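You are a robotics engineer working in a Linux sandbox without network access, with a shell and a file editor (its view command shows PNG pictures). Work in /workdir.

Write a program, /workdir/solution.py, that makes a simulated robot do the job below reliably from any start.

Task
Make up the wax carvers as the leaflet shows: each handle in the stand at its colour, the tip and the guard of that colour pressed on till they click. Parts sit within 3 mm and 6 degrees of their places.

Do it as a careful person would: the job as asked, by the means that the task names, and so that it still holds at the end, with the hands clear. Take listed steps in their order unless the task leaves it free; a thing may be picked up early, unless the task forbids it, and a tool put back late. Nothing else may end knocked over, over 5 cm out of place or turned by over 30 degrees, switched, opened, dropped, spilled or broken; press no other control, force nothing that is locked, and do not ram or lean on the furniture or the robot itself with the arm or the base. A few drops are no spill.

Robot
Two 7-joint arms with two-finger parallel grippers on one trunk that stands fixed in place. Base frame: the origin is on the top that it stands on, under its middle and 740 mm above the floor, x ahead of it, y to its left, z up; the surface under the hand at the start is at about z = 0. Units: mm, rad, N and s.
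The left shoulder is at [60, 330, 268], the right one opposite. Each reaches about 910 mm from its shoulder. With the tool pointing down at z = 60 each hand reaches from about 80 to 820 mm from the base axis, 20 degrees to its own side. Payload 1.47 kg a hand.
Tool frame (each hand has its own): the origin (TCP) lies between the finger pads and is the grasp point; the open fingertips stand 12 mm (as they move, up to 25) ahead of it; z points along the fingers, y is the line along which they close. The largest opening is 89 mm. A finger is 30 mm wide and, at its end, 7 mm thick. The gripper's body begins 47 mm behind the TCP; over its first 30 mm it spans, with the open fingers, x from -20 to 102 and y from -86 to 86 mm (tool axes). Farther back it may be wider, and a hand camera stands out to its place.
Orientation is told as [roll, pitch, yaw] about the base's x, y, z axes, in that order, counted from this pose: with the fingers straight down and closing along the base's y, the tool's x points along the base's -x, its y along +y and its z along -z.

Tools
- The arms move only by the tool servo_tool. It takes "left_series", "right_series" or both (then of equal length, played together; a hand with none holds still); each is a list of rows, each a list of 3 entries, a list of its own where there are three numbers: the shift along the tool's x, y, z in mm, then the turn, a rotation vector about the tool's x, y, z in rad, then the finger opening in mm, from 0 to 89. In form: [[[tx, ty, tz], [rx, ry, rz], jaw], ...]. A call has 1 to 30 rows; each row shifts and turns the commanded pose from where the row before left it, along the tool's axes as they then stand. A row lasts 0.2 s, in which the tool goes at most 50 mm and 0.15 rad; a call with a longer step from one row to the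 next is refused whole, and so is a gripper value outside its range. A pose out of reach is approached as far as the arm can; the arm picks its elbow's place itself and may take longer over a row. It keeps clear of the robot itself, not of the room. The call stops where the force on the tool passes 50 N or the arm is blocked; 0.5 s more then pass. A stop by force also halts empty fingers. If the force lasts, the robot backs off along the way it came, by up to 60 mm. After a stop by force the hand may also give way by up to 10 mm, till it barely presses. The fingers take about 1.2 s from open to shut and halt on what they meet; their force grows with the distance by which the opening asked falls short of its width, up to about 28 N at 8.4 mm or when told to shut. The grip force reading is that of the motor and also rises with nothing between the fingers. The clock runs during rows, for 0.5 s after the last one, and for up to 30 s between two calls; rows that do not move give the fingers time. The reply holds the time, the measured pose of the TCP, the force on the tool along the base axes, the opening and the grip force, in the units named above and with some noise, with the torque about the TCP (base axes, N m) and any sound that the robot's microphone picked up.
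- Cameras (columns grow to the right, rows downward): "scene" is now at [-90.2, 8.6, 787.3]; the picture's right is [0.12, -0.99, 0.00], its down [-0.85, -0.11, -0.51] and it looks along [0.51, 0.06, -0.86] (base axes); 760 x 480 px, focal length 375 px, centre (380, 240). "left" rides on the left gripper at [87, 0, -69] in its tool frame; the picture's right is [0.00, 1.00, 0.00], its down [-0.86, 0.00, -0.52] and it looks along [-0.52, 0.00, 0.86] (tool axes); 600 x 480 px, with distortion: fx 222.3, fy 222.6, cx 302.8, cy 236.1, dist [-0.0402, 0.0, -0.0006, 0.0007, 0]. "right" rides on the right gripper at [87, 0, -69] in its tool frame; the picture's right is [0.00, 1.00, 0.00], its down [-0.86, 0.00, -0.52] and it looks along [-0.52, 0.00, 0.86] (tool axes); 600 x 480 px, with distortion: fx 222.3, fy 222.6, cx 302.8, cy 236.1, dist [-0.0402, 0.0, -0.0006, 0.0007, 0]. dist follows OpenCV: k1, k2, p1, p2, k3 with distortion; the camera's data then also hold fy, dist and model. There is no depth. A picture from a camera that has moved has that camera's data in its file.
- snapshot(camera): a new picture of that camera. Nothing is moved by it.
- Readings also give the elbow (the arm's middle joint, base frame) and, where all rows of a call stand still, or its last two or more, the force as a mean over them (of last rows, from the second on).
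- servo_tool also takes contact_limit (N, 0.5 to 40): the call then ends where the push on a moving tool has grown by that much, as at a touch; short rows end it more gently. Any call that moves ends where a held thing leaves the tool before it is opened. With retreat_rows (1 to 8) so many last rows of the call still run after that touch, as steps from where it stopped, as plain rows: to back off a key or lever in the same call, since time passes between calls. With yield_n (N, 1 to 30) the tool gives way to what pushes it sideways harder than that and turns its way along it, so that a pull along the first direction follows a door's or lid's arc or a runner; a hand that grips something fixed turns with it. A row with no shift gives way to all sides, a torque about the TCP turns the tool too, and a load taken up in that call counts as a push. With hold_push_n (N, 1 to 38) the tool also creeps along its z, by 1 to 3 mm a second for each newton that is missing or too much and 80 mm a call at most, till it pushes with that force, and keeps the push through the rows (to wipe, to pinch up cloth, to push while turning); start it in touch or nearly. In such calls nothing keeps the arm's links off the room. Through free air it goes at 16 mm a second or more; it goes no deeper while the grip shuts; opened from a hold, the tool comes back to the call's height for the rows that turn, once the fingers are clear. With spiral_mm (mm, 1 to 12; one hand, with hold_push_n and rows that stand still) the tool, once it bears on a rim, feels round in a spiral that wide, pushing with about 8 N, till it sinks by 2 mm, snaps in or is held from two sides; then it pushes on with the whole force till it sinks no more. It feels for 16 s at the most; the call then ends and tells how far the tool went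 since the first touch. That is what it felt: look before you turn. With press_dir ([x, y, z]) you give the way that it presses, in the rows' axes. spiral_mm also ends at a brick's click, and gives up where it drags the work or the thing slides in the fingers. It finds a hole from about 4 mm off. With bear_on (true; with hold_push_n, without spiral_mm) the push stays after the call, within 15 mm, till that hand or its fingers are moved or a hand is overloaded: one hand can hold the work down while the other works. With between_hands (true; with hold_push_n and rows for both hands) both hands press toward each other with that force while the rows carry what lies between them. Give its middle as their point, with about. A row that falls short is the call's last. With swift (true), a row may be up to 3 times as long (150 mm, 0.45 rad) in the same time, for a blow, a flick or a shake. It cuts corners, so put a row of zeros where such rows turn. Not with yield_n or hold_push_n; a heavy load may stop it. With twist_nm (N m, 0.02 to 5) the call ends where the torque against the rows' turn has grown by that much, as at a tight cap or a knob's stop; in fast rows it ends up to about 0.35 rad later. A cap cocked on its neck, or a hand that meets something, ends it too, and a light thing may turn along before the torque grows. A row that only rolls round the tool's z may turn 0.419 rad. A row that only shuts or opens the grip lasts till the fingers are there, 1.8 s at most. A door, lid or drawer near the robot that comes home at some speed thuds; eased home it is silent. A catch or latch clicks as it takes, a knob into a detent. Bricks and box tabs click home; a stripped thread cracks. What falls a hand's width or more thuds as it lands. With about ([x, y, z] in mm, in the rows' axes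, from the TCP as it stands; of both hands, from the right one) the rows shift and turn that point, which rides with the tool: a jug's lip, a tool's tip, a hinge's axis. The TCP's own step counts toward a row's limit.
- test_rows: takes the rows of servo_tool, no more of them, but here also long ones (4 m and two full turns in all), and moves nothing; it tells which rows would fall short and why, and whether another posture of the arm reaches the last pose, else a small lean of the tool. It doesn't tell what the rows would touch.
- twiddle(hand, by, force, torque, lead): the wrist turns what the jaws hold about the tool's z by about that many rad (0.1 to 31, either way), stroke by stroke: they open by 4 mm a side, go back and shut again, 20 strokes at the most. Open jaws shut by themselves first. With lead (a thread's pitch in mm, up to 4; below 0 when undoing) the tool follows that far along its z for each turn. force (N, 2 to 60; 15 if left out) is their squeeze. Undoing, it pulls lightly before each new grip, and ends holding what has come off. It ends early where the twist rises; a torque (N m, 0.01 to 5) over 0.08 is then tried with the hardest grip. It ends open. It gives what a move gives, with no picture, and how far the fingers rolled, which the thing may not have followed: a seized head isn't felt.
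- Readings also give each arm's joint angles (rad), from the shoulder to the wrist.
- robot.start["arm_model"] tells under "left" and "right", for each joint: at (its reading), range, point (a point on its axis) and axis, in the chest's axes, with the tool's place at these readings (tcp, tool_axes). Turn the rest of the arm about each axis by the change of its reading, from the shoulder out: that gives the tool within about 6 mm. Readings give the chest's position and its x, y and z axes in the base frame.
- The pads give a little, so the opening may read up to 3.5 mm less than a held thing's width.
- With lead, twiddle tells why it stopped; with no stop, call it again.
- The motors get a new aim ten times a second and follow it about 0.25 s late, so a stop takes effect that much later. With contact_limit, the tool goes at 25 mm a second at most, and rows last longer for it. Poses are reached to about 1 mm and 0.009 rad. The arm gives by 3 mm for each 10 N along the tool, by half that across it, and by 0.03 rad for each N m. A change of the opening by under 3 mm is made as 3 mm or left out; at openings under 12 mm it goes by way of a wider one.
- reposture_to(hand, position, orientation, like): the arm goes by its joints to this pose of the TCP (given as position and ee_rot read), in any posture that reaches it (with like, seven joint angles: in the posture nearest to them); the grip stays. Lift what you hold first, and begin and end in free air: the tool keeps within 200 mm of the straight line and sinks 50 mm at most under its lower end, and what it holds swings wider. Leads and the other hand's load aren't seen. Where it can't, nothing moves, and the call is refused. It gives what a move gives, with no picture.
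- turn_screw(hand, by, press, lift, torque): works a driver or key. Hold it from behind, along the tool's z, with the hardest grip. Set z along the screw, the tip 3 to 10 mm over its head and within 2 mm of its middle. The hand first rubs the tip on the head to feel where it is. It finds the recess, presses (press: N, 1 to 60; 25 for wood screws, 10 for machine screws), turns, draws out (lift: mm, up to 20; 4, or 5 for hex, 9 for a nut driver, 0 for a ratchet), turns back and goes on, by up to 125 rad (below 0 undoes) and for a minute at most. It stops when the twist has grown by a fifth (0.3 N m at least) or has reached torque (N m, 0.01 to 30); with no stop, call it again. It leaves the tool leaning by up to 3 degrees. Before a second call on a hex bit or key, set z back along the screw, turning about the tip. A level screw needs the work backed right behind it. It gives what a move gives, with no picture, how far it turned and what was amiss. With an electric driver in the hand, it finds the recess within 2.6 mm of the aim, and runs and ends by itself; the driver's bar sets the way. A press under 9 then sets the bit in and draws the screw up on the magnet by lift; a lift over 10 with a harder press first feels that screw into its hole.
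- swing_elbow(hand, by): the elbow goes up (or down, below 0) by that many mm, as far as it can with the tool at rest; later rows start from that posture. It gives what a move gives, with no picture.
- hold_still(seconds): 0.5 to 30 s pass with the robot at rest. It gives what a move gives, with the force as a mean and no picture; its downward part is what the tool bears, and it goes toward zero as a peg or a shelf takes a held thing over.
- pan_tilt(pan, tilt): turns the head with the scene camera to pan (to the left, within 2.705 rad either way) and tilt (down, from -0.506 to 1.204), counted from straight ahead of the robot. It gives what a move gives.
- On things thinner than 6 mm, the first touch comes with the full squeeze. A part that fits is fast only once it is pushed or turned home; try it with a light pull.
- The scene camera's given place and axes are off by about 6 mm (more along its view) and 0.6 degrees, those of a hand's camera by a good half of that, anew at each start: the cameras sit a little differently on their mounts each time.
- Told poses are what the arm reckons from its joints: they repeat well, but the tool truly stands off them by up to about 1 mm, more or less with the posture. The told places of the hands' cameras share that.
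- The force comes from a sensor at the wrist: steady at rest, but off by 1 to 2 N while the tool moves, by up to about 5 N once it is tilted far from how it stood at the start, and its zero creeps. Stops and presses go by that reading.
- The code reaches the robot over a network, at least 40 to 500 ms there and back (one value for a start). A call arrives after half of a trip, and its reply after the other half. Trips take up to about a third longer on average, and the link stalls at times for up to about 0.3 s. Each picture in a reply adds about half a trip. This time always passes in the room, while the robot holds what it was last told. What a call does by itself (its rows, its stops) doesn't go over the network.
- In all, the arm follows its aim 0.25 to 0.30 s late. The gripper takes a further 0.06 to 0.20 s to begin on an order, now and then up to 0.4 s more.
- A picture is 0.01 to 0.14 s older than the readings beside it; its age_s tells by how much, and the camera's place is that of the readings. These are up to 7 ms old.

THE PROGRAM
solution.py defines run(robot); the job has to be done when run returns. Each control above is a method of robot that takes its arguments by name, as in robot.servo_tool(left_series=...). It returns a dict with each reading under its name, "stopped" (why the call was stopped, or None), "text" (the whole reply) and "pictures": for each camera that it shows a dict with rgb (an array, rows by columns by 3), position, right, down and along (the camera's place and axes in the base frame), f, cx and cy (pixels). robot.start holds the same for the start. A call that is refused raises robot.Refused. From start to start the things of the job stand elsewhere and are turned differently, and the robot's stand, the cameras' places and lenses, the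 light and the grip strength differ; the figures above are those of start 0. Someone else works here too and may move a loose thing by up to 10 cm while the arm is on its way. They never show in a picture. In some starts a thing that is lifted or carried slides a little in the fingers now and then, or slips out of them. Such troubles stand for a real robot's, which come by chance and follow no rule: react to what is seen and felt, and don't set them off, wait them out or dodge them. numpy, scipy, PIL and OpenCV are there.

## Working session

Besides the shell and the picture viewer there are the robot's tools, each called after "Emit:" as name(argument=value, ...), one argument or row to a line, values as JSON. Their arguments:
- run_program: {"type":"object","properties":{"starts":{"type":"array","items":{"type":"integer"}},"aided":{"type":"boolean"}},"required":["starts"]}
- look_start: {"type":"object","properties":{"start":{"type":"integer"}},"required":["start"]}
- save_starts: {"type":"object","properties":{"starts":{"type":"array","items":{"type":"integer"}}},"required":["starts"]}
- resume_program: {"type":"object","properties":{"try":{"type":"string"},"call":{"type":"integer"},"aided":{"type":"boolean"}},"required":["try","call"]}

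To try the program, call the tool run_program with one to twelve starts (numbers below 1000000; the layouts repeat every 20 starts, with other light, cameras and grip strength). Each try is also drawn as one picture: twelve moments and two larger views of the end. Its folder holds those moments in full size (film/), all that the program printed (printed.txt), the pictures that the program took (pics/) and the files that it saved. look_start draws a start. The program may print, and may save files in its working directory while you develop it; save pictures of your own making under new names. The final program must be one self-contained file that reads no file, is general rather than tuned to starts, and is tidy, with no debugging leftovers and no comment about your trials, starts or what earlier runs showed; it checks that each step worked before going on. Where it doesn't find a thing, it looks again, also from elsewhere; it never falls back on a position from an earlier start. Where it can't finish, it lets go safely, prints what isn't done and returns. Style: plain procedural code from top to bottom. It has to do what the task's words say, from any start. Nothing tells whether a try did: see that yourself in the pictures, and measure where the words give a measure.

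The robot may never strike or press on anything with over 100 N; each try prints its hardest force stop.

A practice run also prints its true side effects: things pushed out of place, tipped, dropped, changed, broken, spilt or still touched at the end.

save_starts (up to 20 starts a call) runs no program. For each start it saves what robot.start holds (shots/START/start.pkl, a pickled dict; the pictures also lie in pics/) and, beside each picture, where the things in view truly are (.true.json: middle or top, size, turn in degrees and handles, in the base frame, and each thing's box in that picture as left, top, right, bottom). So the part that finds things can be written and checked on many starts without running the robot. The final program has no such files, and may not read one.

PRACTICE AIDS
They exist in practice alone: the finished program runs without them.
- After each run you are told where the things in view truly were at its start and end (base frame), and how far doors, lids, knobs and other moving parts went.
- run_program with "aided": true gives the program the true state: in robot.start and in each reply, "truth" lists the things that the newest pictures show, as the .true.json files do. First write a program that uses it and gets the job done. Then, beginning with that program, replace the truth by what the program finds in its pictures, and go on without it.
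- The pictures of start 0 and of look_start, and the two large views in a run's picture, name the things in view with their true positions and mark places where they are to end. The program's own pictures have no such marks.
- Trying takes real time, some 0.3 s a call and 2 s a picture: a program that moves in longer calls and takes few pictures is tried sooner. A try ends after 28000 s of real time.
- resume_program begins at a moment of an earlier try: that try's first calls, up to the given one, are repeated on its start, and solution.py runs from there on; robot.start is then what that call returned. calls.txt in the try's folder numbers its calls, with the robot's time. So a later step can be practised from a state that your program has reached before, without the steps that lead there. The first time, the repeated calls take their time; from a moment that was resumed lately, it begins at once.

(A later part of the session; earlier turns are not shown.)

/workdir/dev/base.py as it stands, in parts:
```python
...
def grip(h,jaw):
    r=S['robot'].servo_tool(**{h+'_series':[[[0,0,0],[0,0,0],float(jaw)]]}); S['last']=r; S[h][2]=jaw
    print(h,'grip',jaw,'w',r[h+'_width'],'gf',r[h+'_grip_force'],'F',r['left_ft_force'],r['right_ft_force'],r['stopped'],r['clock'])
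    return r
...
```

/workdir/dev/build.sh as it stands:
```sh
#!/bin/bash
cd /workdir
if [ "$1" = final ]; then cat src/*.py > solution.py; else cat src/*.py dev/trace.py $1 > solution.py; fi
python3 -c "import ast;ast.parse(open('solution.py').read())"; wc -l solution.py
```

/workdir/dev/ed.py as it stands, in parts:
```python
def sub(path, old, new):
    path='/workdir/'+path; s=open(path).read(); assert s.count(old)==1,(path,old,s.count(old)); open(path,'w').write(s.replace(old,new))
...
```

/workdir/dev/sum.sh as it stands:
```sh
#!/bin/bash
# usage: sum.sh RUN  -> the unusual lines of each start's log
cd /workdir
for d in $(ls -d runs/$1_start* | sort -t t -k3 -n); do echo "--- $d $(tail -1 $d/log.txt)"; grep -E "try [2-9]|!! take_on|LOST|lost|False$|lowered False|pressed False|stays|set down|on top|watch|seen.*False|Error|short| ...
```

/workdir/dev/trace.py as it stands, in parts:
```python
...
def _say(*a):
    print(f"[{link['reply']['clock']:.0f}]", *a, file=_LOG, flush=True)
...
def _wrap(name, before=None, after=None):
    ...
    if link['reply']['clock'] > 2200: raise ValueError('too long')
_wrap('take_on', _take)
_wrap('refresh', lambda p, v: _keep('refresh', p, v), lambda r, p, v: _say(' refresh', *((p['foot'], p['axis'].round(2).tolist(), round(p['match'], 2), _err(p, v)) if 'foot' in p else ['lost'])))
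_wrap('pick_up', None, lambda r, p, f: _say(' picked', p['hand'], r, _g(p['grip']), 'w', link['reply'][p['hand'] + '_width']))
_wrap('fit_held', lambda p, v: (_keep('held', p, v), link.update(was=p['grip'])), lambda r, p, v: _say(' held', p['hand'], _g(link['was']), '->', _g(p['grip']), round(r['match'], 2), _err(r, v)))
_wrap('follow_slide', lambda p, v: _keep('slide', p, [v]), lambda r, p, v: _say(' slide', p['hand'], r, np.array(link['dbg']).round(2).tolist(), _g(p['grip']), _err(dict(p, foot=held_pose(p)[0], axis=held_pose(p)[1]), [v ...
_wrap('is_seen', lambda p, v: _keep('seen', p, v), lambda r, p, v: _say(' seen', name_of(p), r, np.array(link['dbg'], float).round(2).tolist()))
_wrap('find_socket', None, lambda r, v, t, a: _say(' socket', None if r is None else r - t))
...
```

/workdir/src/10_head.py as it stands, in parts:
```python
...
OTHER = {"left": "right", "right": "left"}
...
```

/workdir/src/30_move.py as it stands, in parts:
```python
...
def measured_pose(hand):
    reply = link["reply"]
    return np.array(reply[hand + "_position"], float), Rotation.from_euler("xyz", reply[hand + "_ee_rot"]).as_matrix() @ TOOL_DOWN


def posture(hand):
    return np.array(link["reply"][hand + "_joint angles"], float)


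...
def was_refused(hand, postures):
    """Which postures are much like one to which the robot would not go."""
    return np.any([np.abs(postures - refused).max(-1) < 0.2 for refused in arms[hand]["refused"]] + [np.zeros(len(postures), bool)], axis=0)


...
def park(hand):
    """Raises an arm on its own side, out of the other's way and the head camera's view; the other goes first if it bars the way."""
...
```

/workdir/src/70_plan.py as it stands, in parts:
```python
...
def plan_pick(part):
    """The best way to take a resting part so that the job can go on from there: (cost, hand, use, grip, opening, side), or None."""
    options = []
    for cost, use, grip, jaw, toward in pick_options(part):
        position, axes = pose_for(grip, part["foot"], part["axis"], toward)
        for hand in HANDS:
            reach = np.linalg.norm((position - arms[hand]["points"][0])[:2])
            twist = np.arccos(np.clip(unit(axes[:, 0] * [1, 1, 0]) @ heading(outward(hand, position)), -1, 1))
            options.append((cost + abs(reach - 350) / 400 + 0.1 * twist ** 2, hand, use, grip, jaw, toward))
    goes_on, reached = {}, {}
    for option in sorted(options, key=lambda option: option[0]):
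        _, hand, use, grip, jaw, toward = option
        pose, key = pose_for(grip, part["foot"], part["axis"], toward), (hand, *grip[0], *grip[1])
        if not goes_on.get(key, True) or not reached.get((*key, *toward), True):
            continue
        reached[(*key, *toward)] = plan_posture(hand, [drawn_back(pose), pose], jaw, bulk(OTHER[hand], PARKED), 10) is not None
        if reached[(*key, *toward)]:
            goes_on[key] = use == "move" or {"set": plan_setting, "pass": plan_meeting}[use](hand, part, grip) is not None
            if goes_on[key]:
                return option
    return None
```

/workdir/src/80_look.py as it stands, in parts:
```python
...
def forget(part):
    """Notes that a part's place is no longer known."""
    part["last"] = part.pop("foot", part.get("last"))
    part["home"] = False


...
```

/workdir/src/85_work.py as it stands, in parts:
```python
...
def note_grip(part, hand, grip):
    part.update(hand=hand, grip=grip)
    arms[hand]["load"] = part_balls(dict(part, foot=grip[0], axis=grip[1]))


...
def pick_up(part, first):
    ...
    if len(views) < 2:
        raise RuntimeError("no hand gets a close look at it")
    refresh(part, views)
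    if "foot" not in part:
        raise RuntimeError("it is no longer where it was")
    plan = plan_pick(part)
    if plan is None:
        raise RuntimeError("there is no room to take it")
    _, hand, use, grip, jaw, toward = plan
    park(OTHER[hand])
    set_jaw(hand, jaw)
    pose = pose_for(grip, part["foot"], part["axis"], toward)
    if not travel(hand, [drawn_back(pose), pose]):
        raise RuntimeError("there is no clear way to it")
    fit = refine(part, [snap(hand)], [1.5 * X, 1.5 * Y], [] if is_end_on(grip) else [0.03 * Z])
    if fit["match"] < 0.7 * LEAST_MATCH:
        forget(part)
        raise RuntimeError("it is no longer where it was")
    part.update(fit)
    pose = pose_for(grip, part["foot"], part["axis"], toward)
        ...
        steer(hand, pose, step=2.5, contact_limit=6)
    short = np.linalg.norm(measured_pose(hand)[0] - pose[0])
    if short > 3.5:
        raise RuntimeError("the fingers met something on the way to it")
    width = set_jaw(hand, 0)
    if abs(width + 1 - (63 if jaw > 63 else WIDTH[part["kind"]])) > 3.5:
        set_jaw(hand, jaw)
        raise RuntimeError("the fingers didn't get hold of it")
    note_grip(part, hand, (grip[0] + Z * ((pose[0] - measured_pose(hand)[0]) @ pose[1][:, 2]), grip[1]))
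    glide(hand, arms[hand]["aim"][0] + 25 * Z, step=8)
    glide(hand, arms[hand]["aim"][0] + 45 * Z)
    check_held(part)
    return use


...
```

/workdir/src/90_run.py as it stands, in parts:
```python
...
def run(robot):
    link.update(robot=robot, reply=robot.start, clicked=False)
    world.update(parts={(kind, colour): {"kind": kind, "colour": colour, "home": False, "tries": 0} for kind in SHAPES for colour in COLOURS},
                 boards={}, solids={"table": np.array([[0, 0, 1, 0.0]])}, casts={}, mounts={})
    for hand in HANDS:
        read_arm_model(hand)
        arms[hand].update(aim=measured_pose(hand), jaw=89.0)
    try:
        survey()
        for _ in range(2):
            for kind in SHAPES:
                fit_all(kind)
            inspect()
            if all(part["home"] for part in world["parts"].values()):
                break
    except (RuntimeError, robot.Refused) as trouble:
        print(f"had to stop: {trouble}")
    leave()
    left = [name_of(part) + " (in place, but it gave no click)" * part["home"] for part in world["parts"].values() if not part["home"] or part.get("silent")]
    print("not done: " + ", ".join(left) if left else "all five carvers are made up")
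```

```bash
cd /workdir && cat > /tmp/e.py <<'EOF'
exec(open('/workdir/dev/ed.py').read())
sub('src/70_plan.py', """            options.append((cost + abs(reach - 350) / 400 + 0.1 * twist ** 2, hand, use, grip, jaw, toward))
""", """            doubt = sum(1.5 + 3 * np.allclose(axis, grip[1]) for used, axis in part["failed"] if used == hand)
            options.append((cost + doubt + abs(reach - 350) / 400 + 0.1 * twist ** 2, hand, use, grip, jaw, toward))
""")
sub('src/85_work.py', """    _, hand, use, grip, jaw, toward = plan
    park(OTHER[hand])
""", """    _, hand, use, grip, jaw, toward = plan
    part["failed"].append((hand, grip[1]))
    park(OTHER[hand])
""")
sub('src/85_work.py', """    note_grip(part, hand, (grip[0] + Z * ((pose[0] - measured_pose(hand)[0]) @ pose[1][:, 2]), grip[1]))
""", """    part["failed"] = []
    note_grip(part, hand, (grip[0] + Z * ((pose[0] - measured_pose(hand)[0]) @ pose[1][:, 2]), grip[1]))
""")
sub('src/80_look.py', """    part["last"] = part.pop("foot", part.get("last"))
    part["home"] = False
""", """    part.update(last=part.pop("foot", part.get("last")), home=False, failed=[])
""")
sub('src/90_run.py', '''"home": False, "tries": 0}''', '''"home": False, "tries": 0, "failed": []}''')
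sub('dev/trace.py', "_wrap('take_on', _take)\n", """_wrap('take_on', _take)
def _rep(r, h, a):
    d = np.abs(posture(h) - a).max()
    if d > 0.3 and not was_refused(h, a[None])[0]: _say('   DEVIATED', h, a.round(2).tolist(), '->', posture(h).round(2).tolist())
_wrap('reposture', None, _rep)
""")
sub('dev/sum.sh', 'left the"', 'left the|REFUSED|DEVIATED|stopped"')
EOF
python3 /tmp/e.py; grep -n "update(" src/*.py | head -30; cat src/60_find.py
```

```text
src/30_move.py:140:    arms[hand].update(parked=False, aim=measured_pose(hand) if reply["stopped"] else (position, axes))
src/50_room.py:24:    world["solids"].update({"back wall": np.array([[-1, 0, 0, 10 - back]]), "left wall": np.array([[0, -1, 0, 10 - left]])})
src/50_room.py:103:            world["stand"].update(middle=arms[hand]["holes"][2], angle=fit[2])
src/80_look.py:36:        part.update(search(part, views, places[part["colour"]]) or {})
src/80_look.py:41:    part.update(last=part.pop("foot", part.get("last")), home=False, failed=[])
src/80_look.py:87:                other.update(right_way_round(fit, views) if other["kind"] == "tip" else fit)
src/85_work.py:11:    part.update(hand=hand, grip=grip)
src/85_work.py:88:    part.update(fit)
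src/85_work.py:305:    part.update(foot=hole + SEAT[kind] * Z, axis=Z)
src/90_run.py:98:    link.update(robot=robot, reply=robot.start, clicked=False)
src/90_run.py:99:    world.update(parts={(kind, colour): {"kind": kind, "colour": colour, "home": False, "tries": 0, "failed": []} for kind in SHAPES for colour in COLOURS},
src/90_run.py:103:        arms[hand].update(aim=measured_pose(hand), jaw=89.0)


# ---------------------------------------------------------------- finding the parts

LEAST_MATCH = 0.33   # a fit that shows less of its outline than this is not believed


def edge_match(view, look, points, normals, depth, band, joint=False, trust=0.0):
    """How clearly the view shows the edge of something of that look at each point, from 0 to 1.

    Normals point out of it. At a joint, what lies beyond the edge may have the same look.
    Trust is the share that an edge of any colour gets, for shade and the light off the stand change colours.
    """
    width = np.maximum(band, np.linalg.norm(points - view["position"], axis=-1, keepdims=True) / view["matrix"][0, 0])
    inner, core, outer = (project(view, points + normals * step).astype(np.float32) for step in (-np.minimum(width, depth), -depth, width))
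    colours = [cv2.remap(view["rgb"], pixels, None, cv2.INTER_LINEAR) for pixels in (inner, outer)]
    step = np.abs(colours[0] - colours[1]).sum(-1) / ((colours[0] + colours[1]).sum(-1) + 40)
    match = step / (step + 0.1) * (colours[1][..., 0] > 0)
    if look == "steel":
        return match
    own = [cv2.remap(share(view, look), pixels, None, cv2.INTER_LINEAR) for pixels in (inner, core, outer)]
    return match * (trust + (1 - trust) * np.maximum(np.maximum(own[0], own[1]) - np.where(joint, 0, own[2]), 0))


def board_match(view, board, feet, axes, band):
    """For each guessed pose of a board, how much of its outline the view shows."""
    length, width, top = BOARDS[board["kind"]]
    feet, axes = feet[:, None], axes[:, None]
    long, short = np.linspace(-0.46, 0.46, 14) * length, np.linspace(-0.35, 0.35, 5) * width
    along = np.r_[long, long, np.repeat([-length / 2, length / 2], 5)][:, None]
    aside = np.r_[np.repeat([-width / 2, width / 2], 14), short, short][:, None]
    normals = np.fix(along * 2 / length) * axes + np.fix(aside * 2 / width) * np.cross(Z, axes)
    points = feet + along * axes + aside * np.cross(Z, axes)
    points[..., 2] = top * (((points - view["position"]) * normals).sum(-1) > 0)
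    return edge_match(view, "wood", points, normals, 5.0, band).mean(1)


def outline_match(view, part, feet, axes, band):
    """For each guessed pose of a part, how much of its coloured outline the view shows, from 0 to 1."""
    if part["kind"] in BOARDS:
        return board_match(view, part, feet, axes, band)
    shape, matches = SHAPES[part["kind"]], []
    feet, axes = feet[:, None], axes[:, None]
    trust = part.get("trust", 0.3 * (part["kind"] == "handle") * (axes[..., 2] > 0.8))
    for index, (low, high, radius, look) in enumerate(shape):
        if look not in ("paint", "brass", "steel"):
            continue
        count = int(np.clip((high - low) / 4.5, 2, 9))
        arc = np.linspace(-0.7, 0.7, 5)
        along = np.r_[np.tile(np.linspace(low + 1.5, high - 1.5, count), 2), np.repeat([low, high], 5)][:, None]
        aside = np.r_[np.repeat([-1, 1], count), arc, arc][:, None]
        end = np.r_[np.zeros(2 * count), np.repeat([-1, 1], 5)][:, None]
        centres = feet + along * axes
        ray = unit(centres - view["position"])
        facing = (ray * axes).sum(-1, keepdims=True)
        side = unit(np.cross(axes, ray))
        onward, near = np.cross(ray, side), np.cross(axes, side)
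        at_window = (part["kind"] == "guard") & (end == (1 if index == 0 else -1))
        bulge = np.sqrt(1 - aside ** 2)
        points = centres + radius * (aside * side + bulge * near * np.where(at_window, 1, np.sign(end * facing)))
        normals = unit(aside * side * np.where(at_window, 0, np.where(end == 0, 1, np.abs(facing))) + end * bulge * onward)
        rounded = (end != 0) & ~at_window & (look == "paint")
        points = points - normals * rounded * bulge * ROUNDING[part["kind"]] * (np.abs(facing) + np.sqrt(1 - facing ** 2) - 1)
        depth = np.where(end == 0, 0.7 * radius, min(0.7 * radius, (high - low) / 2))
        at_ferrule = (part["kind"] == "handle") & (end[:, 0] == (1 if index == 0 else -1))
        match = edge_match(view, part["colour"] if look == "paint" else look, points, normals, depth, band, at_ferrule, trust)
        matches.append(match[:, np.r_[:2 * count, 2 * count + 1:2 * count + (4 if index == 0 else 1)]] if look == "steel" else match)
    return np.hstack(matches).mean(1)


def sharpness(view, place):
    """Pixels per mm at a place; nothing where the view doesn't show it."""
    return in_picture(view, place, 8) * view["matrix"][0, 0] / np.linalg.norm(place - view["position"], axis=-1)


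def sharpest(views, place, count=5):
    return sorted(views, key=lambda view: -sharpness(view, place))[:count]


def match_of(thing, views):
    """How well the views bear a thing's pose out; of many views, the two worst may have it hidden."""
    matches = [outline_match(view, thing, thing["foot"][None], thing["axis"][None], 1.5)[0] for view in views]
    return np.sort(matches)[-max(2, len(views) - 2):].mean()


def refine(thing, views, shifts, tilts, pivot=None, tries=160):
    """The thing moved to where it best fits the views. Shifts and tilts are the ways it may be off, each by about that much."""
    pivot = middle_of(thing) if pivot is None else pivot
    ways = np.array([[*shift, 0, 0, 0] for shift in shifts] + [[0, 0, 0, *tilt] for tilt in tilts])
    weights = np.array([sharpness(view, middle_of(thing)) for view in views]) + 1e-6
    mean, spread, band = np.zeros(len(ways)), np.eye(len(ways)), np.linalg.norm(shifts, axis=1).max() * 0.7

    def posed(amounts):
        turns = turn(amounts @ ways[:, 3:])
        return pivot + amounts @ ways[:, :3] + turns @ (thing["foot"] - pivot), turns @ thing["axis"]
    for _ in range(10):
        amounts = DICE.multivariate_normal(mean, spread, tries)
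        scores = weights @ [outline_match(view, thing, *posed(amounts), band) for view in views] / weights.sum()
        best = amounts[np.argsort(0.003 * (amounts ** 2).sum(1) - scores)[:tries // 8]]
        spread = 0.3 * spread + 0.7 * (best - mean).T @ (best - mean) / len(best)
        mean, band = best.mean(0), band * 0.72
    feet, axes = posed(mean[None])
    fit = dict(thing, foot=feet[0], axis=axes[0])
    return dict(fit, match=match_of(fit, views))


def fixtures():
    return [faces for name, faces in world["solids"].items() if name in ("stand", "leaflet", "back wall", "left wall")]


def find_boards(views, kinds, middle, reach):
    """Looks for the loose wooden boards within reach of a place; the clearest is taken first."""
    grid = level_grid(middle, reach, 12, 3)
    weights = [sharpness(view, grid) for view in views]
    evidence = sum(weight * sample(view, share(view, "wood") - share(view, "table"), grid) for view, weight in zip(views, weights)) / (sum(weights) + 0.1)
    kinds = list(kinds)
    while kinds:
        taken = fixtures() + [board_solids(board)[0] for kind, board in world["boards"].items() if kind not in kinds]
        free = np.where(gap_to_solids(specks(grid * [1, 1, 0]), taken) > 6, evidence, -0.5)
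        fits = []
        for kind in kinds:
            _, place, angle = best_match(free, grid, np.radians(np.arange(0, 180, 4)), 120, slab_pattern(*BOARDS[kind][:2], 12))
            fits.append(refine({"kind": kind, "foot": place * [1, 1, 0], "axis": heading(angle)}, sharpest(views, place, 6), [5 * X, 5 * Y], [0.04 * Z]))
        best = max(fits, key=lambda fit: fit["match"])
        if best["match"] < 0.15:
            break
        world["boards"][best["kind"]] = best
        kinds.remove(best["kind"])


def block_places(board):
    """Where the feet of the five tips stand in the tip block."""
    return board["foot"] + np.outer(np.arange(-80, 81, 40), board["axis"]) + 9 * Z


def tell_boards_apart(views):
    """The tip block and the guard board differ in height alone, so the one that shows more collars is taken as the block."""
    def collars(kind):
        places = block_places(world["boards"][kind])[None] + 18 * Z
        return sum(sample(view, share(view, colour), places).sum() for view in sharpest(views, places[0, 2]) for colour in COLOURS)
    pair = ("tip block", "guard board")
    if all(kind in world["boards"] for kind in pair) and collars(pair[1]) > collars(pair[0]):
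        for kind, board in zip(pair, [world["boards"][kind] for kind in pair[::-1]]):
            world["boards"][kind] = refine(dict(board, kind=kind), sharpest(views, board["foot"], 6), [3 * X, 3 * Y], [0.02 * Z])


def colour_spots(views, colours, middle, reach):
    """For each colour, the places near the table at which several views agree on it, the clearest first."""
    grid = np.array([level_grid(middle, reach, z, 3) for z in (7, 18, 28, STAND_TOP + 7)])
    total, votes, voters = 0.3, dict.fromkeys(colours, 0), dict.fromkeys(colours, 0)
    for view in views:
        pixels, weight = project(view, grid).astype(np.float32), sharpness(view, grid) ** 2
        total = total + weight
        for colour in colours:
            seen = np.array([cv2.remap(share(view, colour), level, None, cv2.INTER_LINEAR) for level in pixels])
            votes[colour], voters[colour] = votes[colour] + weight * seen, voters[colour] + (seen > 0.3)
    free, found = gap_to_solids(specks(grid), fixtures()) > 2, {}
    for colour in colours:
        clear = ndimage.uniform_filter(votes[colour] / total * (voters[colour] >= 2) * free, (1, 2, 2))
        peaks = (clear == ndimage.maximum_filter(clear, (7, 5, 5))) & (clear > 0.08)
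        found[colour] = grid[peaks][np.argsort(-clear[peaks])]
    return found


def settle(part, views):
    """Fits a part anew as lying level or standing upright, if that is nearly how it is, and beds it on what is under it."""
    lean = 0.5 if part["kind"] == "tip" else 0.11
    if abs(part["axis"][2]) < lean:
        axis, tilts = unit(part["axis"] * [1, 1, 0]), [0.06 * Z]
    elif part["axis"][2] > np.cos(2 * lean):
        axis, tilts = Z, []
    else:
        return part
    fit = refine(dict(part, foot=middle_of(part) - np.mean(painted_length(part)[:2]) * axis, axis=axis), views, 2 * np.eye(3), tilts, tries=96)
    beds = np.array([0, 12, 20, STAND_TOP]) + (painted_length(part)[2] if tilts else 0)
    beds = {"handle": np.r_[beds, 23], "tip": beds if tilts else np.array([9]), "guard": beds}[part["kind"]]
    off = beds[np.argmin(np.abs(beds - fit["foot"][2]))] - fit["foot"][2]
    return dict(fit, foot=fit["foot"] + off * (abs(off) < 2.5 or not tilts and abs(off) < 5) * Z)


def is_borne(part):
    """Whether a loose part rests on something, neither sunk into it nor afloat. A tip stands only in its block."""
    upright = part["axis"][2] > 0.8
    sunk = gap_to_solids(specks(middle_of(part)), solids()) < (-4 if upright else 1.5)
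    afloat = thing_gap(part_balls(part), world["parts"][part["kind"], part["colour"]]) > 5
    return not (sunk or afloat or upright and part["kind"] == "tip")


def search_block(part, views):
    """The best fit of a tip as standing in the tip block."""
    taken = [other["foot"] for other in resting_parts(part) if other["kind"] == "tip"]
    fits = [refine(dict(part, foot=foot, axis=Z), sharpest(views, foot), [2 * X, 2 * Y], [], tries=48)
            for foot in block_places(world["boards"]["tip block"]) if all(np.linalg.norm(foot - other) > 10 for other in taken)]
    return max(fits, key=lambda fit: fit["match"], default={"match": 0})


def search(part, views, places):
    """The best fit of a loose part at one of these spots of its colour, or None."""
    if part["kind"] == "tip" and "tip block" in world["boards"]:
        fit = search_block(part, views)
        if fit["match"] > LEAST_MATCH:
            return fit
    others = np.vstack([NO_BALLS] + [part_balls(other) for other in resting_parts(part) if other["colour"] == part["colour"]])
    low, high, _ = painted_length(part)
    axes = np.array([heading(angle) for angle in np.arange(0, 2 * np.pi, np.pi / 16)] + [Z])
    steps = np.linspace(low + 4, high - 4, int((high - low) / 5))
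    axes, steps = np.repeat(axes, len(steps), 0), np.tile(steps, len(axes))[:, None]
    guesses = []
    for place in places[gap_to_balls(specks(places), others) > 4][:12]:
        near, feet = sharpest(views, place), place - steps * axes
        scores = np.sort([outline_match(view, part, feet, axes, 4) for view in near], axis=0)[-3:].mean(0) * (feet[:, 2] > -4)
        for chosen in (axes[:, 2] > 0.5, axes[:, 2] < 0.5, axes @ axes[scores.argmax()] < -0.5):
            best = np.argmax(scores * chosen)
            guesses.append((scores[best] * chosen[best], near, dict(part, foot=feet[best], axis=axes[best])))
    fits = [settle(refine(guess, near, 4 * np.eye(3), 0.12 * across(guess["axis"]), tries=96), near)
            for _, near, guess in sorted(guesses, key=lambda guess: -guess[0])[:6]]
    fits = [fit for fit in fits if fit["match"] > LEAST_MATCH and gap_to_balls(specks(middle_of(fit)), others) > 1 and is_borne(fit)]
    fit = max(fits, key=lambda fit: fit["match"], default=None)
    return fit and right_way_round(fit, views)


def right_way_round(part, views):
    """A lying part, turned end for end if the views show it the other way round."""
    middle = middle_of(part)
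    if part["axis"][2] > 0.8 or part["kind"] == "guard" or part["kind"] == "handle" and part["colour"] != "yellow":
        return part
    if part["kind"] == "tip":
        lead, pivot = stem_side(part, sharpest(views, middle, 4)), middle
    else:
        fellows = [other["axis"] @ part["axis"] for other in resting_parts() if other["kind"] == "handle" and other["colour"] != "yellow"
                   and abs(other["axis"] @ part["axis"]) > 0.98 and abs(other["foot"][2] - part["foot"][2]) < 3 < part["foot"][2] - 15]
        lead, pivot = sum(fellows) or gleam_side(part, sharpest(views, middle, 4)), part["foot"] + 48.5 * part["axis"]
    return part if lead > 0 else dict(part, foot=2 * pivot - part["foot"], axis=-part["axis"])


def strip(view, part, alongs, asides):
    """The colours on a grid that lies along a part's axis and faces the camera."""
    side = unit(np.cross(part["axis"], middle_of(part) - view["position"]))
    return sample(view, view["rgb"], part["foot"] + np.asarray(alongs)[:, None, None] * part["axis"] + np.asarray(asides)[:, None] * side)


def stem_side(tip, views):
    """Above 0 if a tip's long stem is seen where its axis points, below 0 if on the other side of its collar."""
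    def streak(view, alongs):
        light = np.log(strip(view, tip, alongs, np.arange(-6, 6.1, 0.5)) + 15)
        left, centre, right = light[:, :-12], light[:, 6:-6], light[:, 12:]
        return np.median(np.minimum(np.abs(centre - left), np.abs(centre - right)).sum(-1).max(1))
    beyond = np.arange(20, 31.0)
    return sum(streak(view, 18 + beyond) - streak(view, 18 - beyond) for view in views)


def gleam_side(handle, views):
    """Above 0 if the end that a yellow handle's axis points to is the ferrule, which has the paint's colour but not its evenness."""
    marks = []
    for view in views:
        foot, low, high, top = (strip(view, handle, start + np.arange(0, 7, 2), np.linspace(-5.5, 5.5, 9)).mean(0) for start in (4, 16, 73, 87))
        marks.append(np.abs(top - high).sum() / (top + high + 1).sum() - np.abs(foot - low).sum() / (foot + low + 1).sum())
    return np.mean(marks)


def find_socket(view, top, axis):
    """Where the view shows the dark socket in a ferrule's end, within 5 mm of this place; else None."""
    steps, (first, second) = np.arange(-10, 10.1, 0.25), across(axis)
    grid = top + steps[:, None, None] * first + steps[:, None] * second
    light = sample(view, view["rgb"], grid)[..., :2].mean(-1)
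    brass = sample(view, np.maximum(share(view, "brass"), share(view, "wood")), grid)
    soft, ring = ndimage.gaussian_filter(np.log(light + 8), 1.5), [np.round(15 * heading(angle)[:2]).astype(int) for angle in np.arange(12) * np.pi / 6]
    darker = np.sort([np.roll(soft, shift, (0, 1)) for shift in ring], axis=0)[1] - ndimage.gaussian_filter(soft, 2.5)
    darker *= (np.mean([np.roll(brass, shift, (0, 1)) for shift in ring], axis=0) > 0.4) * (np.linalg.norm(grid - top, axis=-1) < 5)
    if darker.max() < 0.17:
        return None
    centre = grid[np.unravel_index(darker.argmax(), darker.shape)]
    for _ in range(3):
        radius = np.linalg.norm(grid - centre, axis=-1)
        rim, pit = np.percentile(light[np.abs(radius - 3.75) < 0.4], 25), light[radius < 1.5].min()
        weights = np.clip((rim - light) / max(rim - pit, 1) - 0.3, 0, 0.3) * (radius < 3.2) + 1e-9 * (radius < 1)
        centre = (weights[..., None] * grid).sum((0, 1)) / weights.sum()
    return centre
```

```bash
cd /workdir && dev/build.sh
```

```text
1850 solution.py
```

Emit:
run_program(
  starts=[46,49,44,43,50,52],
  aided=true,
)

```text
start 46: the program ran to its end; ended at 1421 s after 732 calls; force stops 0; side effects: none; picture: runs/022_start46/film.png
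truly, at the start (base frame, mm): needle carver handle middle [205.0, 221.0, 23.0], turned -113.0 degrees; spoon carver handle middle [248.0, 320.0, 23.0], turned -113.0 degrees; ball carver handle middle [191.0, 188.0, 23.0], turned -113.0 degrees; hook carver handle middle [234.0, 288.0, 23.0], turned -113.0 degrees; loop carver handle middle [219.0, 254.0, 23.0], turned -113.0 degrees; needle tip middle [159.0, -284.0, 36.0], turned -92.0 degrees; tip guard middle [307.0, -190.0, 8.0], turned 111.0 degrees; spoon tip middle [156.0, -364.0, 36.0], turned -92.0 degrees; tip guard middle [344.0, -307.0, 8.0], turned 33.0 degrees; ball tip middle [161.0, -204.0, 34.0], turned -92.0 degrees; tip guard middle [186.0, -318.0, 8.0], turned -3.0 degrees; hook tip middle [157.0, -324.0, 36.0], turned -92.0 degrees; tip guard middle [286.0, -396.0, 8.0], turned -23.0 degrees; loop tip middle [160.0, -244.0, 36.0], turned -92.0 degrees; tip guard middle [279.0, -109.0, 8.0], turned -159.0 degrees; carver set leaflet middle [462.0, -9.0, 133.0], turned -93.0 degrees
truly, at the end (base frame, mm): needle carver handle middle [145.0, 96.0, 59.0], turned 11.0 degrees; spoon carver handle middle [145.0, 49.0, 59.0], turned -11.0 degrees; ball carver handle middle [145.0, 0.0, 59.0], turned -179.0 degrees; hook carver handle middle [145.0, -48.0, 59.0], turned 12.0 degrees; loop carver handle middle [145.0, -96.0, 59.0], turned 11.0 degrees; tip guard middle [145.0, 96.0, 125.0], turned -89.0 degrees; tip guard middle [344.0, -307.0, 8.0], turned 33.0 degrees; ball tip middle [145.0, 0.0, 121.0], turned -167.0 degrees; tip guard middle [145.0, 0.0, 125.0], turned -162.0 degrees; tip guard middle [286.0, -396.0, 8.0], turned -23.0 degrees; loop tip middle [145.0, -96.0, 123.0],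 turned -3.0 degrees; tip guard middle [145.0, -96.0, 125.0], turned -90.0 degrees
setback with the brown tip: the fingers met something on the way to it
setback with the blue tip: the fingers met something on the way to it
setback with the purple tip: the fingers met something on the way to it
setback with the blue tip: the fingers met something on the way to it
setback with the purple tip: the fingers met something on the way to it
setback with the purple tip: the fingers met something on the way to it
setback with the blue tip: the fingers met something on the way to it
setback with the blue tip: the fingers met something on the way to it
setback with the purple tip: the fingers met something on the way to it
setback with the purple tip: the fingers met something on the way to it
setback with the blue tip: the fingers met something on the way to it
not done: the blue tip, the purple tip, the blue guard, the purple guard

start 49: the program ran to its end; ended at 1256 s after 667 calls; force stops 0; side effects: none; picture: runs/022_start49/film.png
truly, at the start (base frame, mm): needle carver handle middle [306.0, 172.0, 23.0], turned -95.0 degrees; spoon carver handle middle [315.0, 279.0, 23.0], turned -95.0 degrees; ball carver handle middle [302.0, 136.0, 23.0], turned -95.0 degrees; hook carver handle middle [312.0, 244.0, 23.0], turned -95.0 degrees; loop carver handle middle [309.0, 207.0, 23.0], turned -95.0 degrees; tip guard middle [381.0, -236.0, 8.0], turned 127.0 degrees; spoon tip middle [159.0, -335.0, 36.0], turned -85.0 degrees; tip guard middle [389.0, -312.0, 8.0], turned 126.0 degrees; tip guard middle [260.0, -284.0, 20.0], turned 9.0 degrees; hook tip middle [156.0, -295.0, 36.0], turned -85.0 degrees; tip guard middle [319.0, -423.0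, 8.0], turned -58.0 degrees; tip guard middle [359.0, -152.0, 8.0], turned -97.0 degrees; carver set leaflet middle [503.0, 80.0, 133.0], turned -85.0 degrees; guard board middle [264.0, -268.0, 14.0], turned -63.0 degrees; handle rest middle [303.0, 208.0, 11.0], turned -95.0 degrees; mould cover plate middle [250.0, -530.0, 8.0], turned 0.0 degrees
truly, at the end (base frame, mm): needle carver handle middle [195.0, 96.0, 59.0], turned 12.0 degrees; spoon carver handle middle [195.0, 48.0, 59.0], turned 12.0 degrees; ball carver handle middle [195.0, 0.0, 59.0], turned 12.0 degrees; hook carver handle middle [195.0, -48.0, 59.0], turned 6.0 degrees; loop carver handle middle [195.0, -96.0, 59.0], turned 11.0 degrees; tip guard middle [195.0, 96.0, 125.0], turned 90.0 degrees; tip guard middle [389.0, -312.0, 8.0], turned 126.0 degrees; ball tip middle [195.0, 0.0, 122.0], turned 79.0 degrees; tip guard middle [195.0, 0.0, 125.0], turned -90.0 degrees; tip guard middle [319.0, -423.0, 8.0], turned -58.0 degrees; loop tip middle [195.0, -96.0, 123.0], turned -13.0 degrees; tip guard middle [195.0, -96.0, 125.0], turned 92.0 degrees
setback with the blue tip: the fingers met something on the way to it
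setback with the purple tip: the fingers met something on the way to it
setback with the blue tip: the fingers met something on the way to it
setback with the purple tip: the fingers met something on the way to it
setback with the blue tip: the fingers met something on the way to it
setback with the purple tip: the fingers met something on the way to it
setback with the blue tip: the fingers met something on the way to it
setback with the purple tip: the fingers met something on the way to it
setback with the blue tip: the fingers met something on the way to it
setback with the purple tip: the fingers met something on the way to it
not done: the blue tip, the purple tip, the blue guard, the purple guard

start 44: the program ran to its end; ended at 969 s after 589 calls; force stops 0; side effects: none; picture: runs/022_start44/film.png
truly, at the start (base frame, mm): needle carver handle middle [301.0, 290.0, 23.0], turned -60.0 degrees; spoon carver handle middle [247.0, 383.0, 23.0], turned -60.0 degrees; ball carver handle middle [319.0, 259.0, 23.0], turned -60.0 degrees; hook carver handle middle [264.0, 353.0, 23.0], turned -60.0 degrees; loop carver handle middle [283.0, 321.0, 23.0], turned -60.0 degrees; needle tip middle [262.0, -316.0, 36.0], turned -108.0 degrees; tip guard middle [496.0, -245.0, 8.0], turned -42.0 degrees; spoon tip middle [237.0, -392.0, 36.0], turned -108.0 degrees; tip guard middle [452.0, -274.0, 8.0], turned 19.0 degrees; ball tip middle [286.0, -240.0, 34.0], turned -108.0 degrees; tip guard middle [395.0, -285.0, 44.0], turned -84.0 degrees; hook tip middle [249.0, -354.0, 36.0], turned -108.0 degrees; tip guard middle [467.0, -380.0, 8.0], turned 163.0 degrees; loop tip middle [274.0, -278.0, 36.0], turned -108.0 degrees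; tip guard middle [472.0, -201.0, 8.0], turned 160.0 degrees; carver set leaflet middle [528.0, 79.0, 133.0], turned -88.0 degrees
truly, at the end (base frame, mm): needle carver handle middle [295.0, 96.0, 59.0], turned 12.0 degrees; spoon carver handle middle [295.0, 48.0, 59.0], turned -85.0 degrees; ball carver handle middle [295.0, 0.0, 59.0], turned 8.0 degrees; hook carver handle middle [295.0, -48.0, 59.0], turned 3.0 degrees; loop carver handle middle [295.0, -96.0, 59.0], turned 0.0 degrees; tip guard middle [295.0, 96.0, 125.0], turned -68.0 degrees; tip guard middle [295.0, 48.0, 125.0], turned 108.0 degrees; ball tip middle [295.0, 0.0, 121.0], turned -167.0 degrees; tip guard middle [295.0, 0.0, 125.0], turned -101.0 degrees; hook tip middle [295.0, -47.0, 124.0], turned -33.0 degrees; tip guard middle [295.0, -48.0, 125.0], turned 91.0 degrees; loop tip middle [295.0, -96.0, 123.0], turned -139.0 degrees; tip guard middle [295.0, -96.0, 125.0], turned 88.0 degrees
all five carvers are made up

start 43: the program ran to its end; ended at 1162 s after 637 calls; force stops 0; side effects: none; picture: runs/022_start43/film.png
truly, at the start (base frame, mm): needle carver handle middle [324.0, 260.0, 23.0], turned -61.0 degrees; spoon carver handle middle [271.0, 354.0, 23.0], turned -61.0 degrees; ball carver handle middle [341.0, 229.0, 23.0], turned -61.0 degrees; hook carver handle middle [288.0, 324.0, 23.0], turned -61.0 degrees; loop carver handle middle [306.0, 292.0, 23.0], turned -61.0 degrees; needle tip middle [231.0, -350.0, 36.0], turned -116.0 degrees; tip guard middle [406.0, -167.0, 8.0], turned 42.0 degrees; tip guard middle [411.0, -338.0, 8.0], turned 61.0 degrees; ball tip middle [267.0, -278.0, 34.0], turned -116.0 degrees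; tip guard middle [372.0, -269.0, 20.0], turned -12.0 degrees; hook tip middle [213.0, -386.0, 36.0], turned -116.0 degrees; tip guard middle [371.0, -386.0, 8.0], turned -87.0 degrees; loop tip middle [249.0, -314.0, 36.0], turned -116.0 degrees; tip guard middle [472.0, -150.0, 8.0], turned -103.0 degrees; guard board middle [355.0, -291.0, 14.0], turned -103.0 degrees; carver set leaflet middle [610.0, -81.0, 133.0], turned -89.0 degrees
truly, at the end (base frame, mm): needle carver handle middle [295.0, 47.0, 59.0], turned 10.0 degrees; spoon carver handle middle [295.0, -2.0, 59.0], turned 11.0 degrees; ball carver handle middle [295.0, -49.0, 59.0], turned 11.0 degrees; hook carver handle middle [295.0, -98.0, 59.0], turned -11.0 degrees; loop carver handle middle [295.0, -146.0, 59.0], turned 6.0 degrees; needle tip middle [295.0, 47.0, 123.0], turned -12.0 degrees; tip guard middle [295.0, 47.0, 125.0], turned -112.0 degrees; spoon tip middle [295.0, -1.0, 123.0], turned -86.0 degrees; tip guard middle [295.0, -2.0, 125.0], turned -89.0 degrees; ball tip middle [295.0, -49.0, 121.0], turned -161.0 degrees; tip guard middle [295.0, -49.0, 125.0], turned -126.0 degrees; hook tip middle [295.0, -98.0, 124.0], turned -165.0 degrees; tip guard middle [295.0, -98.0, 125.0], turned -70.0 degrees; loop tip middle [295.0, -146.0, 124.0], turned -42.0 degrees; tip guard middle [295.0, -146.0, 125.0], turned 89.0 degrees
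all five carvers are made up

start 50: the program ran to its end; ended at 1032 s after 606 calls; force stops 0; side effects: none; picture: runs/022_start50/film.png
truly, at the start (base frame, mm): needle carver handle middle [401.0, 325.0, 23.0], turned -65.0 degrees; spoon carver handle middle [355.0, 423.0, 23.0], turned -65.0 degrees; ball carver handle middle [417.0, 293.0, 23.0], turned -65.0 degrees; hook carver handle middle [370.0, 391.0, 23.0], turned -65.0 degrees; loop carver handle middle [386.0, 358.0, 23.0], turned -65.0 degrees; needle tip middle [231.0, -214.0, 36.0], turned -54.0 degrees; tip guard middle [495.0, -187.0, 8.0], turned -23.0 degrees; spoon tip middle [279.0, -278.0, 36.0], turned -54.0 degrees; tip guard middle [345.0, -188.0, 8.0], turned -156.0 degrees; ball tip middle [184.0, -149.0, 34.0], turned -54.0 degrees; tip guard middle [475.0, -229.0, 8.0], turned -123.0 degrees; hook tip middle [255.0, -246.0, 36.0], turned -54.0 degrees; tip guard middle [457.0, -343.0, 8.0], turned 14.0 degrees; loop tip middle [208.0, -182.0, 36.0], turned -54.0 degrees; tip guard middle [477.0, -152.0, 8.0], turned -15.0 degrees; guard board middle [393.0, -151.0, 14.0], turned -83.0 degrees
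truly, at the end (base frame, mm): needle carver handle middle [295.0, 146.0, 59.0], turned 11.0 degrees; spoon carver handle middle [295.0, 98.0, 59.0], turned 11.0 degrees; ball carver handle middle [295.0, 50.0, 59.0], turned 6.0 degrees; hook carver handle middle [295.0, 2.0, 59.0], turned 5.0 degrees; loop carver handle middle [295.0, -46.0, 59.0], turned 9.0 degrees; needle tip middle [295.0, 146.0, 123.0], turned -23.0 degrees; tip guard middle [500.0, -81.0, 8.0], turned 4.0 degrees; spoon tip middle [295.0, 98.0, 124.0], turned -70.0 degrees; tip guard middle [295.0, 98.0, 125.0], turned 72.0 degrees; ball tip middle [295.0, 50.0, 121.0], turned 8.0 degrees; tip guard middle [295.0, 50.0, 125.0], turned -179.0 degrees; hook tip middle [295.0, 2.0, 123.0], turned -24.0 degrees; tip guard middle [295.0, 2.0, 125.0], turned -88.0 degrees; loop tip middle [295.0, -46.0, 123.0], turned -113.0 degrees; tip guard middle [295.0, -46.0, 125.0], turned 89.0 degrees
setback with the brown guard: the right arm was stopped (right hand): the held thing left the tool; the commanded pose is now the measured one
setback with the brown guard: the right arm was stopped (right hand): the held thing left the tool; the commanded pose is now the measured one
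setback with the brown guard: there is no room to take it
setback with the brown guard: there is no room to take it
setback with the brown guard: there is no room to take it
not done: the brown guard

start 52: the program ran to its end; ended at 889 s after 576 calls; force stops 0; side effects: none; picture: runs/022_start52/film.png
truly, at the start (base frame, mm): needle carver handle middle [257.0, 300.0, 23.0], turned -57.0 degrees; spoon carver handle middle [197.0, 390.0, 23.0], turned -57.0 degrees; ball carver handle middle [277.0, 270.0, 23.0], turned -57.0 degrees; hook carver handle middle [217.0, 361.0, 23.0], turned -57.0 degrees; loop carver handle middle [237.0, 330.0, 23.0], turned -57.0 degrees; needle tip middle [238.0, -143.0, 36.0], turned -66.0 degrees; tip guard middle [423.0, -217.0, 8.0], turned 62.0 degrees; spoon tip middle [271.0, -216.0, 36.0], turned -66.0 degrees; tip guard middle [376.0, -319.0, 44.0], turned -78.0 degrees; ball tip middle [205.0, -70.0, 34.0], turned -66.0 degrees; tip guard middle [426.0, -261.0, 8.0], turned -50.0 degrees; hook tip middle [254.0, -179.0, 36.0], turned -66.0 degrees; tip guard middle [424.0, -335.0, 8.0], turned 30.0 degrees; loop tip middle [221.0, -106.0, 36.0], turned -66.0 degrees; tip guard middle [405.0, -58.0, 8.0], turned 64.0 degrees; carver set leaflet middle [578.0, 146.0, 133.0], turned -79.0 degrees
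truly, at the end (base frame, mm): needle carver handle middle [295.0, 146.0, 59.0], turned 9.0 degrees; spoon carver handle middle [295.0, 98.0, 59.0], turned -79.0 degrees; ball carver handle middle [295.0, 50.0, 59.0], turned 6.0 degrees; hook carver handle middle [295.0, 2.0, 59.0], turned 4.0 degrees; loop carver handle middle [295.0, -46.0, 59.0], turned 12.0 degrees; tip guard middle [295.0, 146.0, 125.0], turned -90.0 degrees; spoon tip middle [295.0, 98.0, 123.0], turned -80.0 degrees; tip guard middle [295.0, 98.0, 125.0], turned -77.0 degrees; ball tip middle [295.0, 50.0, 121.0], turned 12.0 degrees; tip guard middle [295.0, 50.0, 125.0], turned 69.0 degrees; hook tip middle [295.0, 2.0, 123.0], turned -156.0 degrees; tip guard middle [295.0, 2.0, 125.0], turned -157.0 degrees; loop tip middle [295.0, -46.0, 123.0], turned -140.0 degrees; tip guard middle [295.0, -46.0, 125.0], turned -90.0 degrees
all five carvers are made up
```

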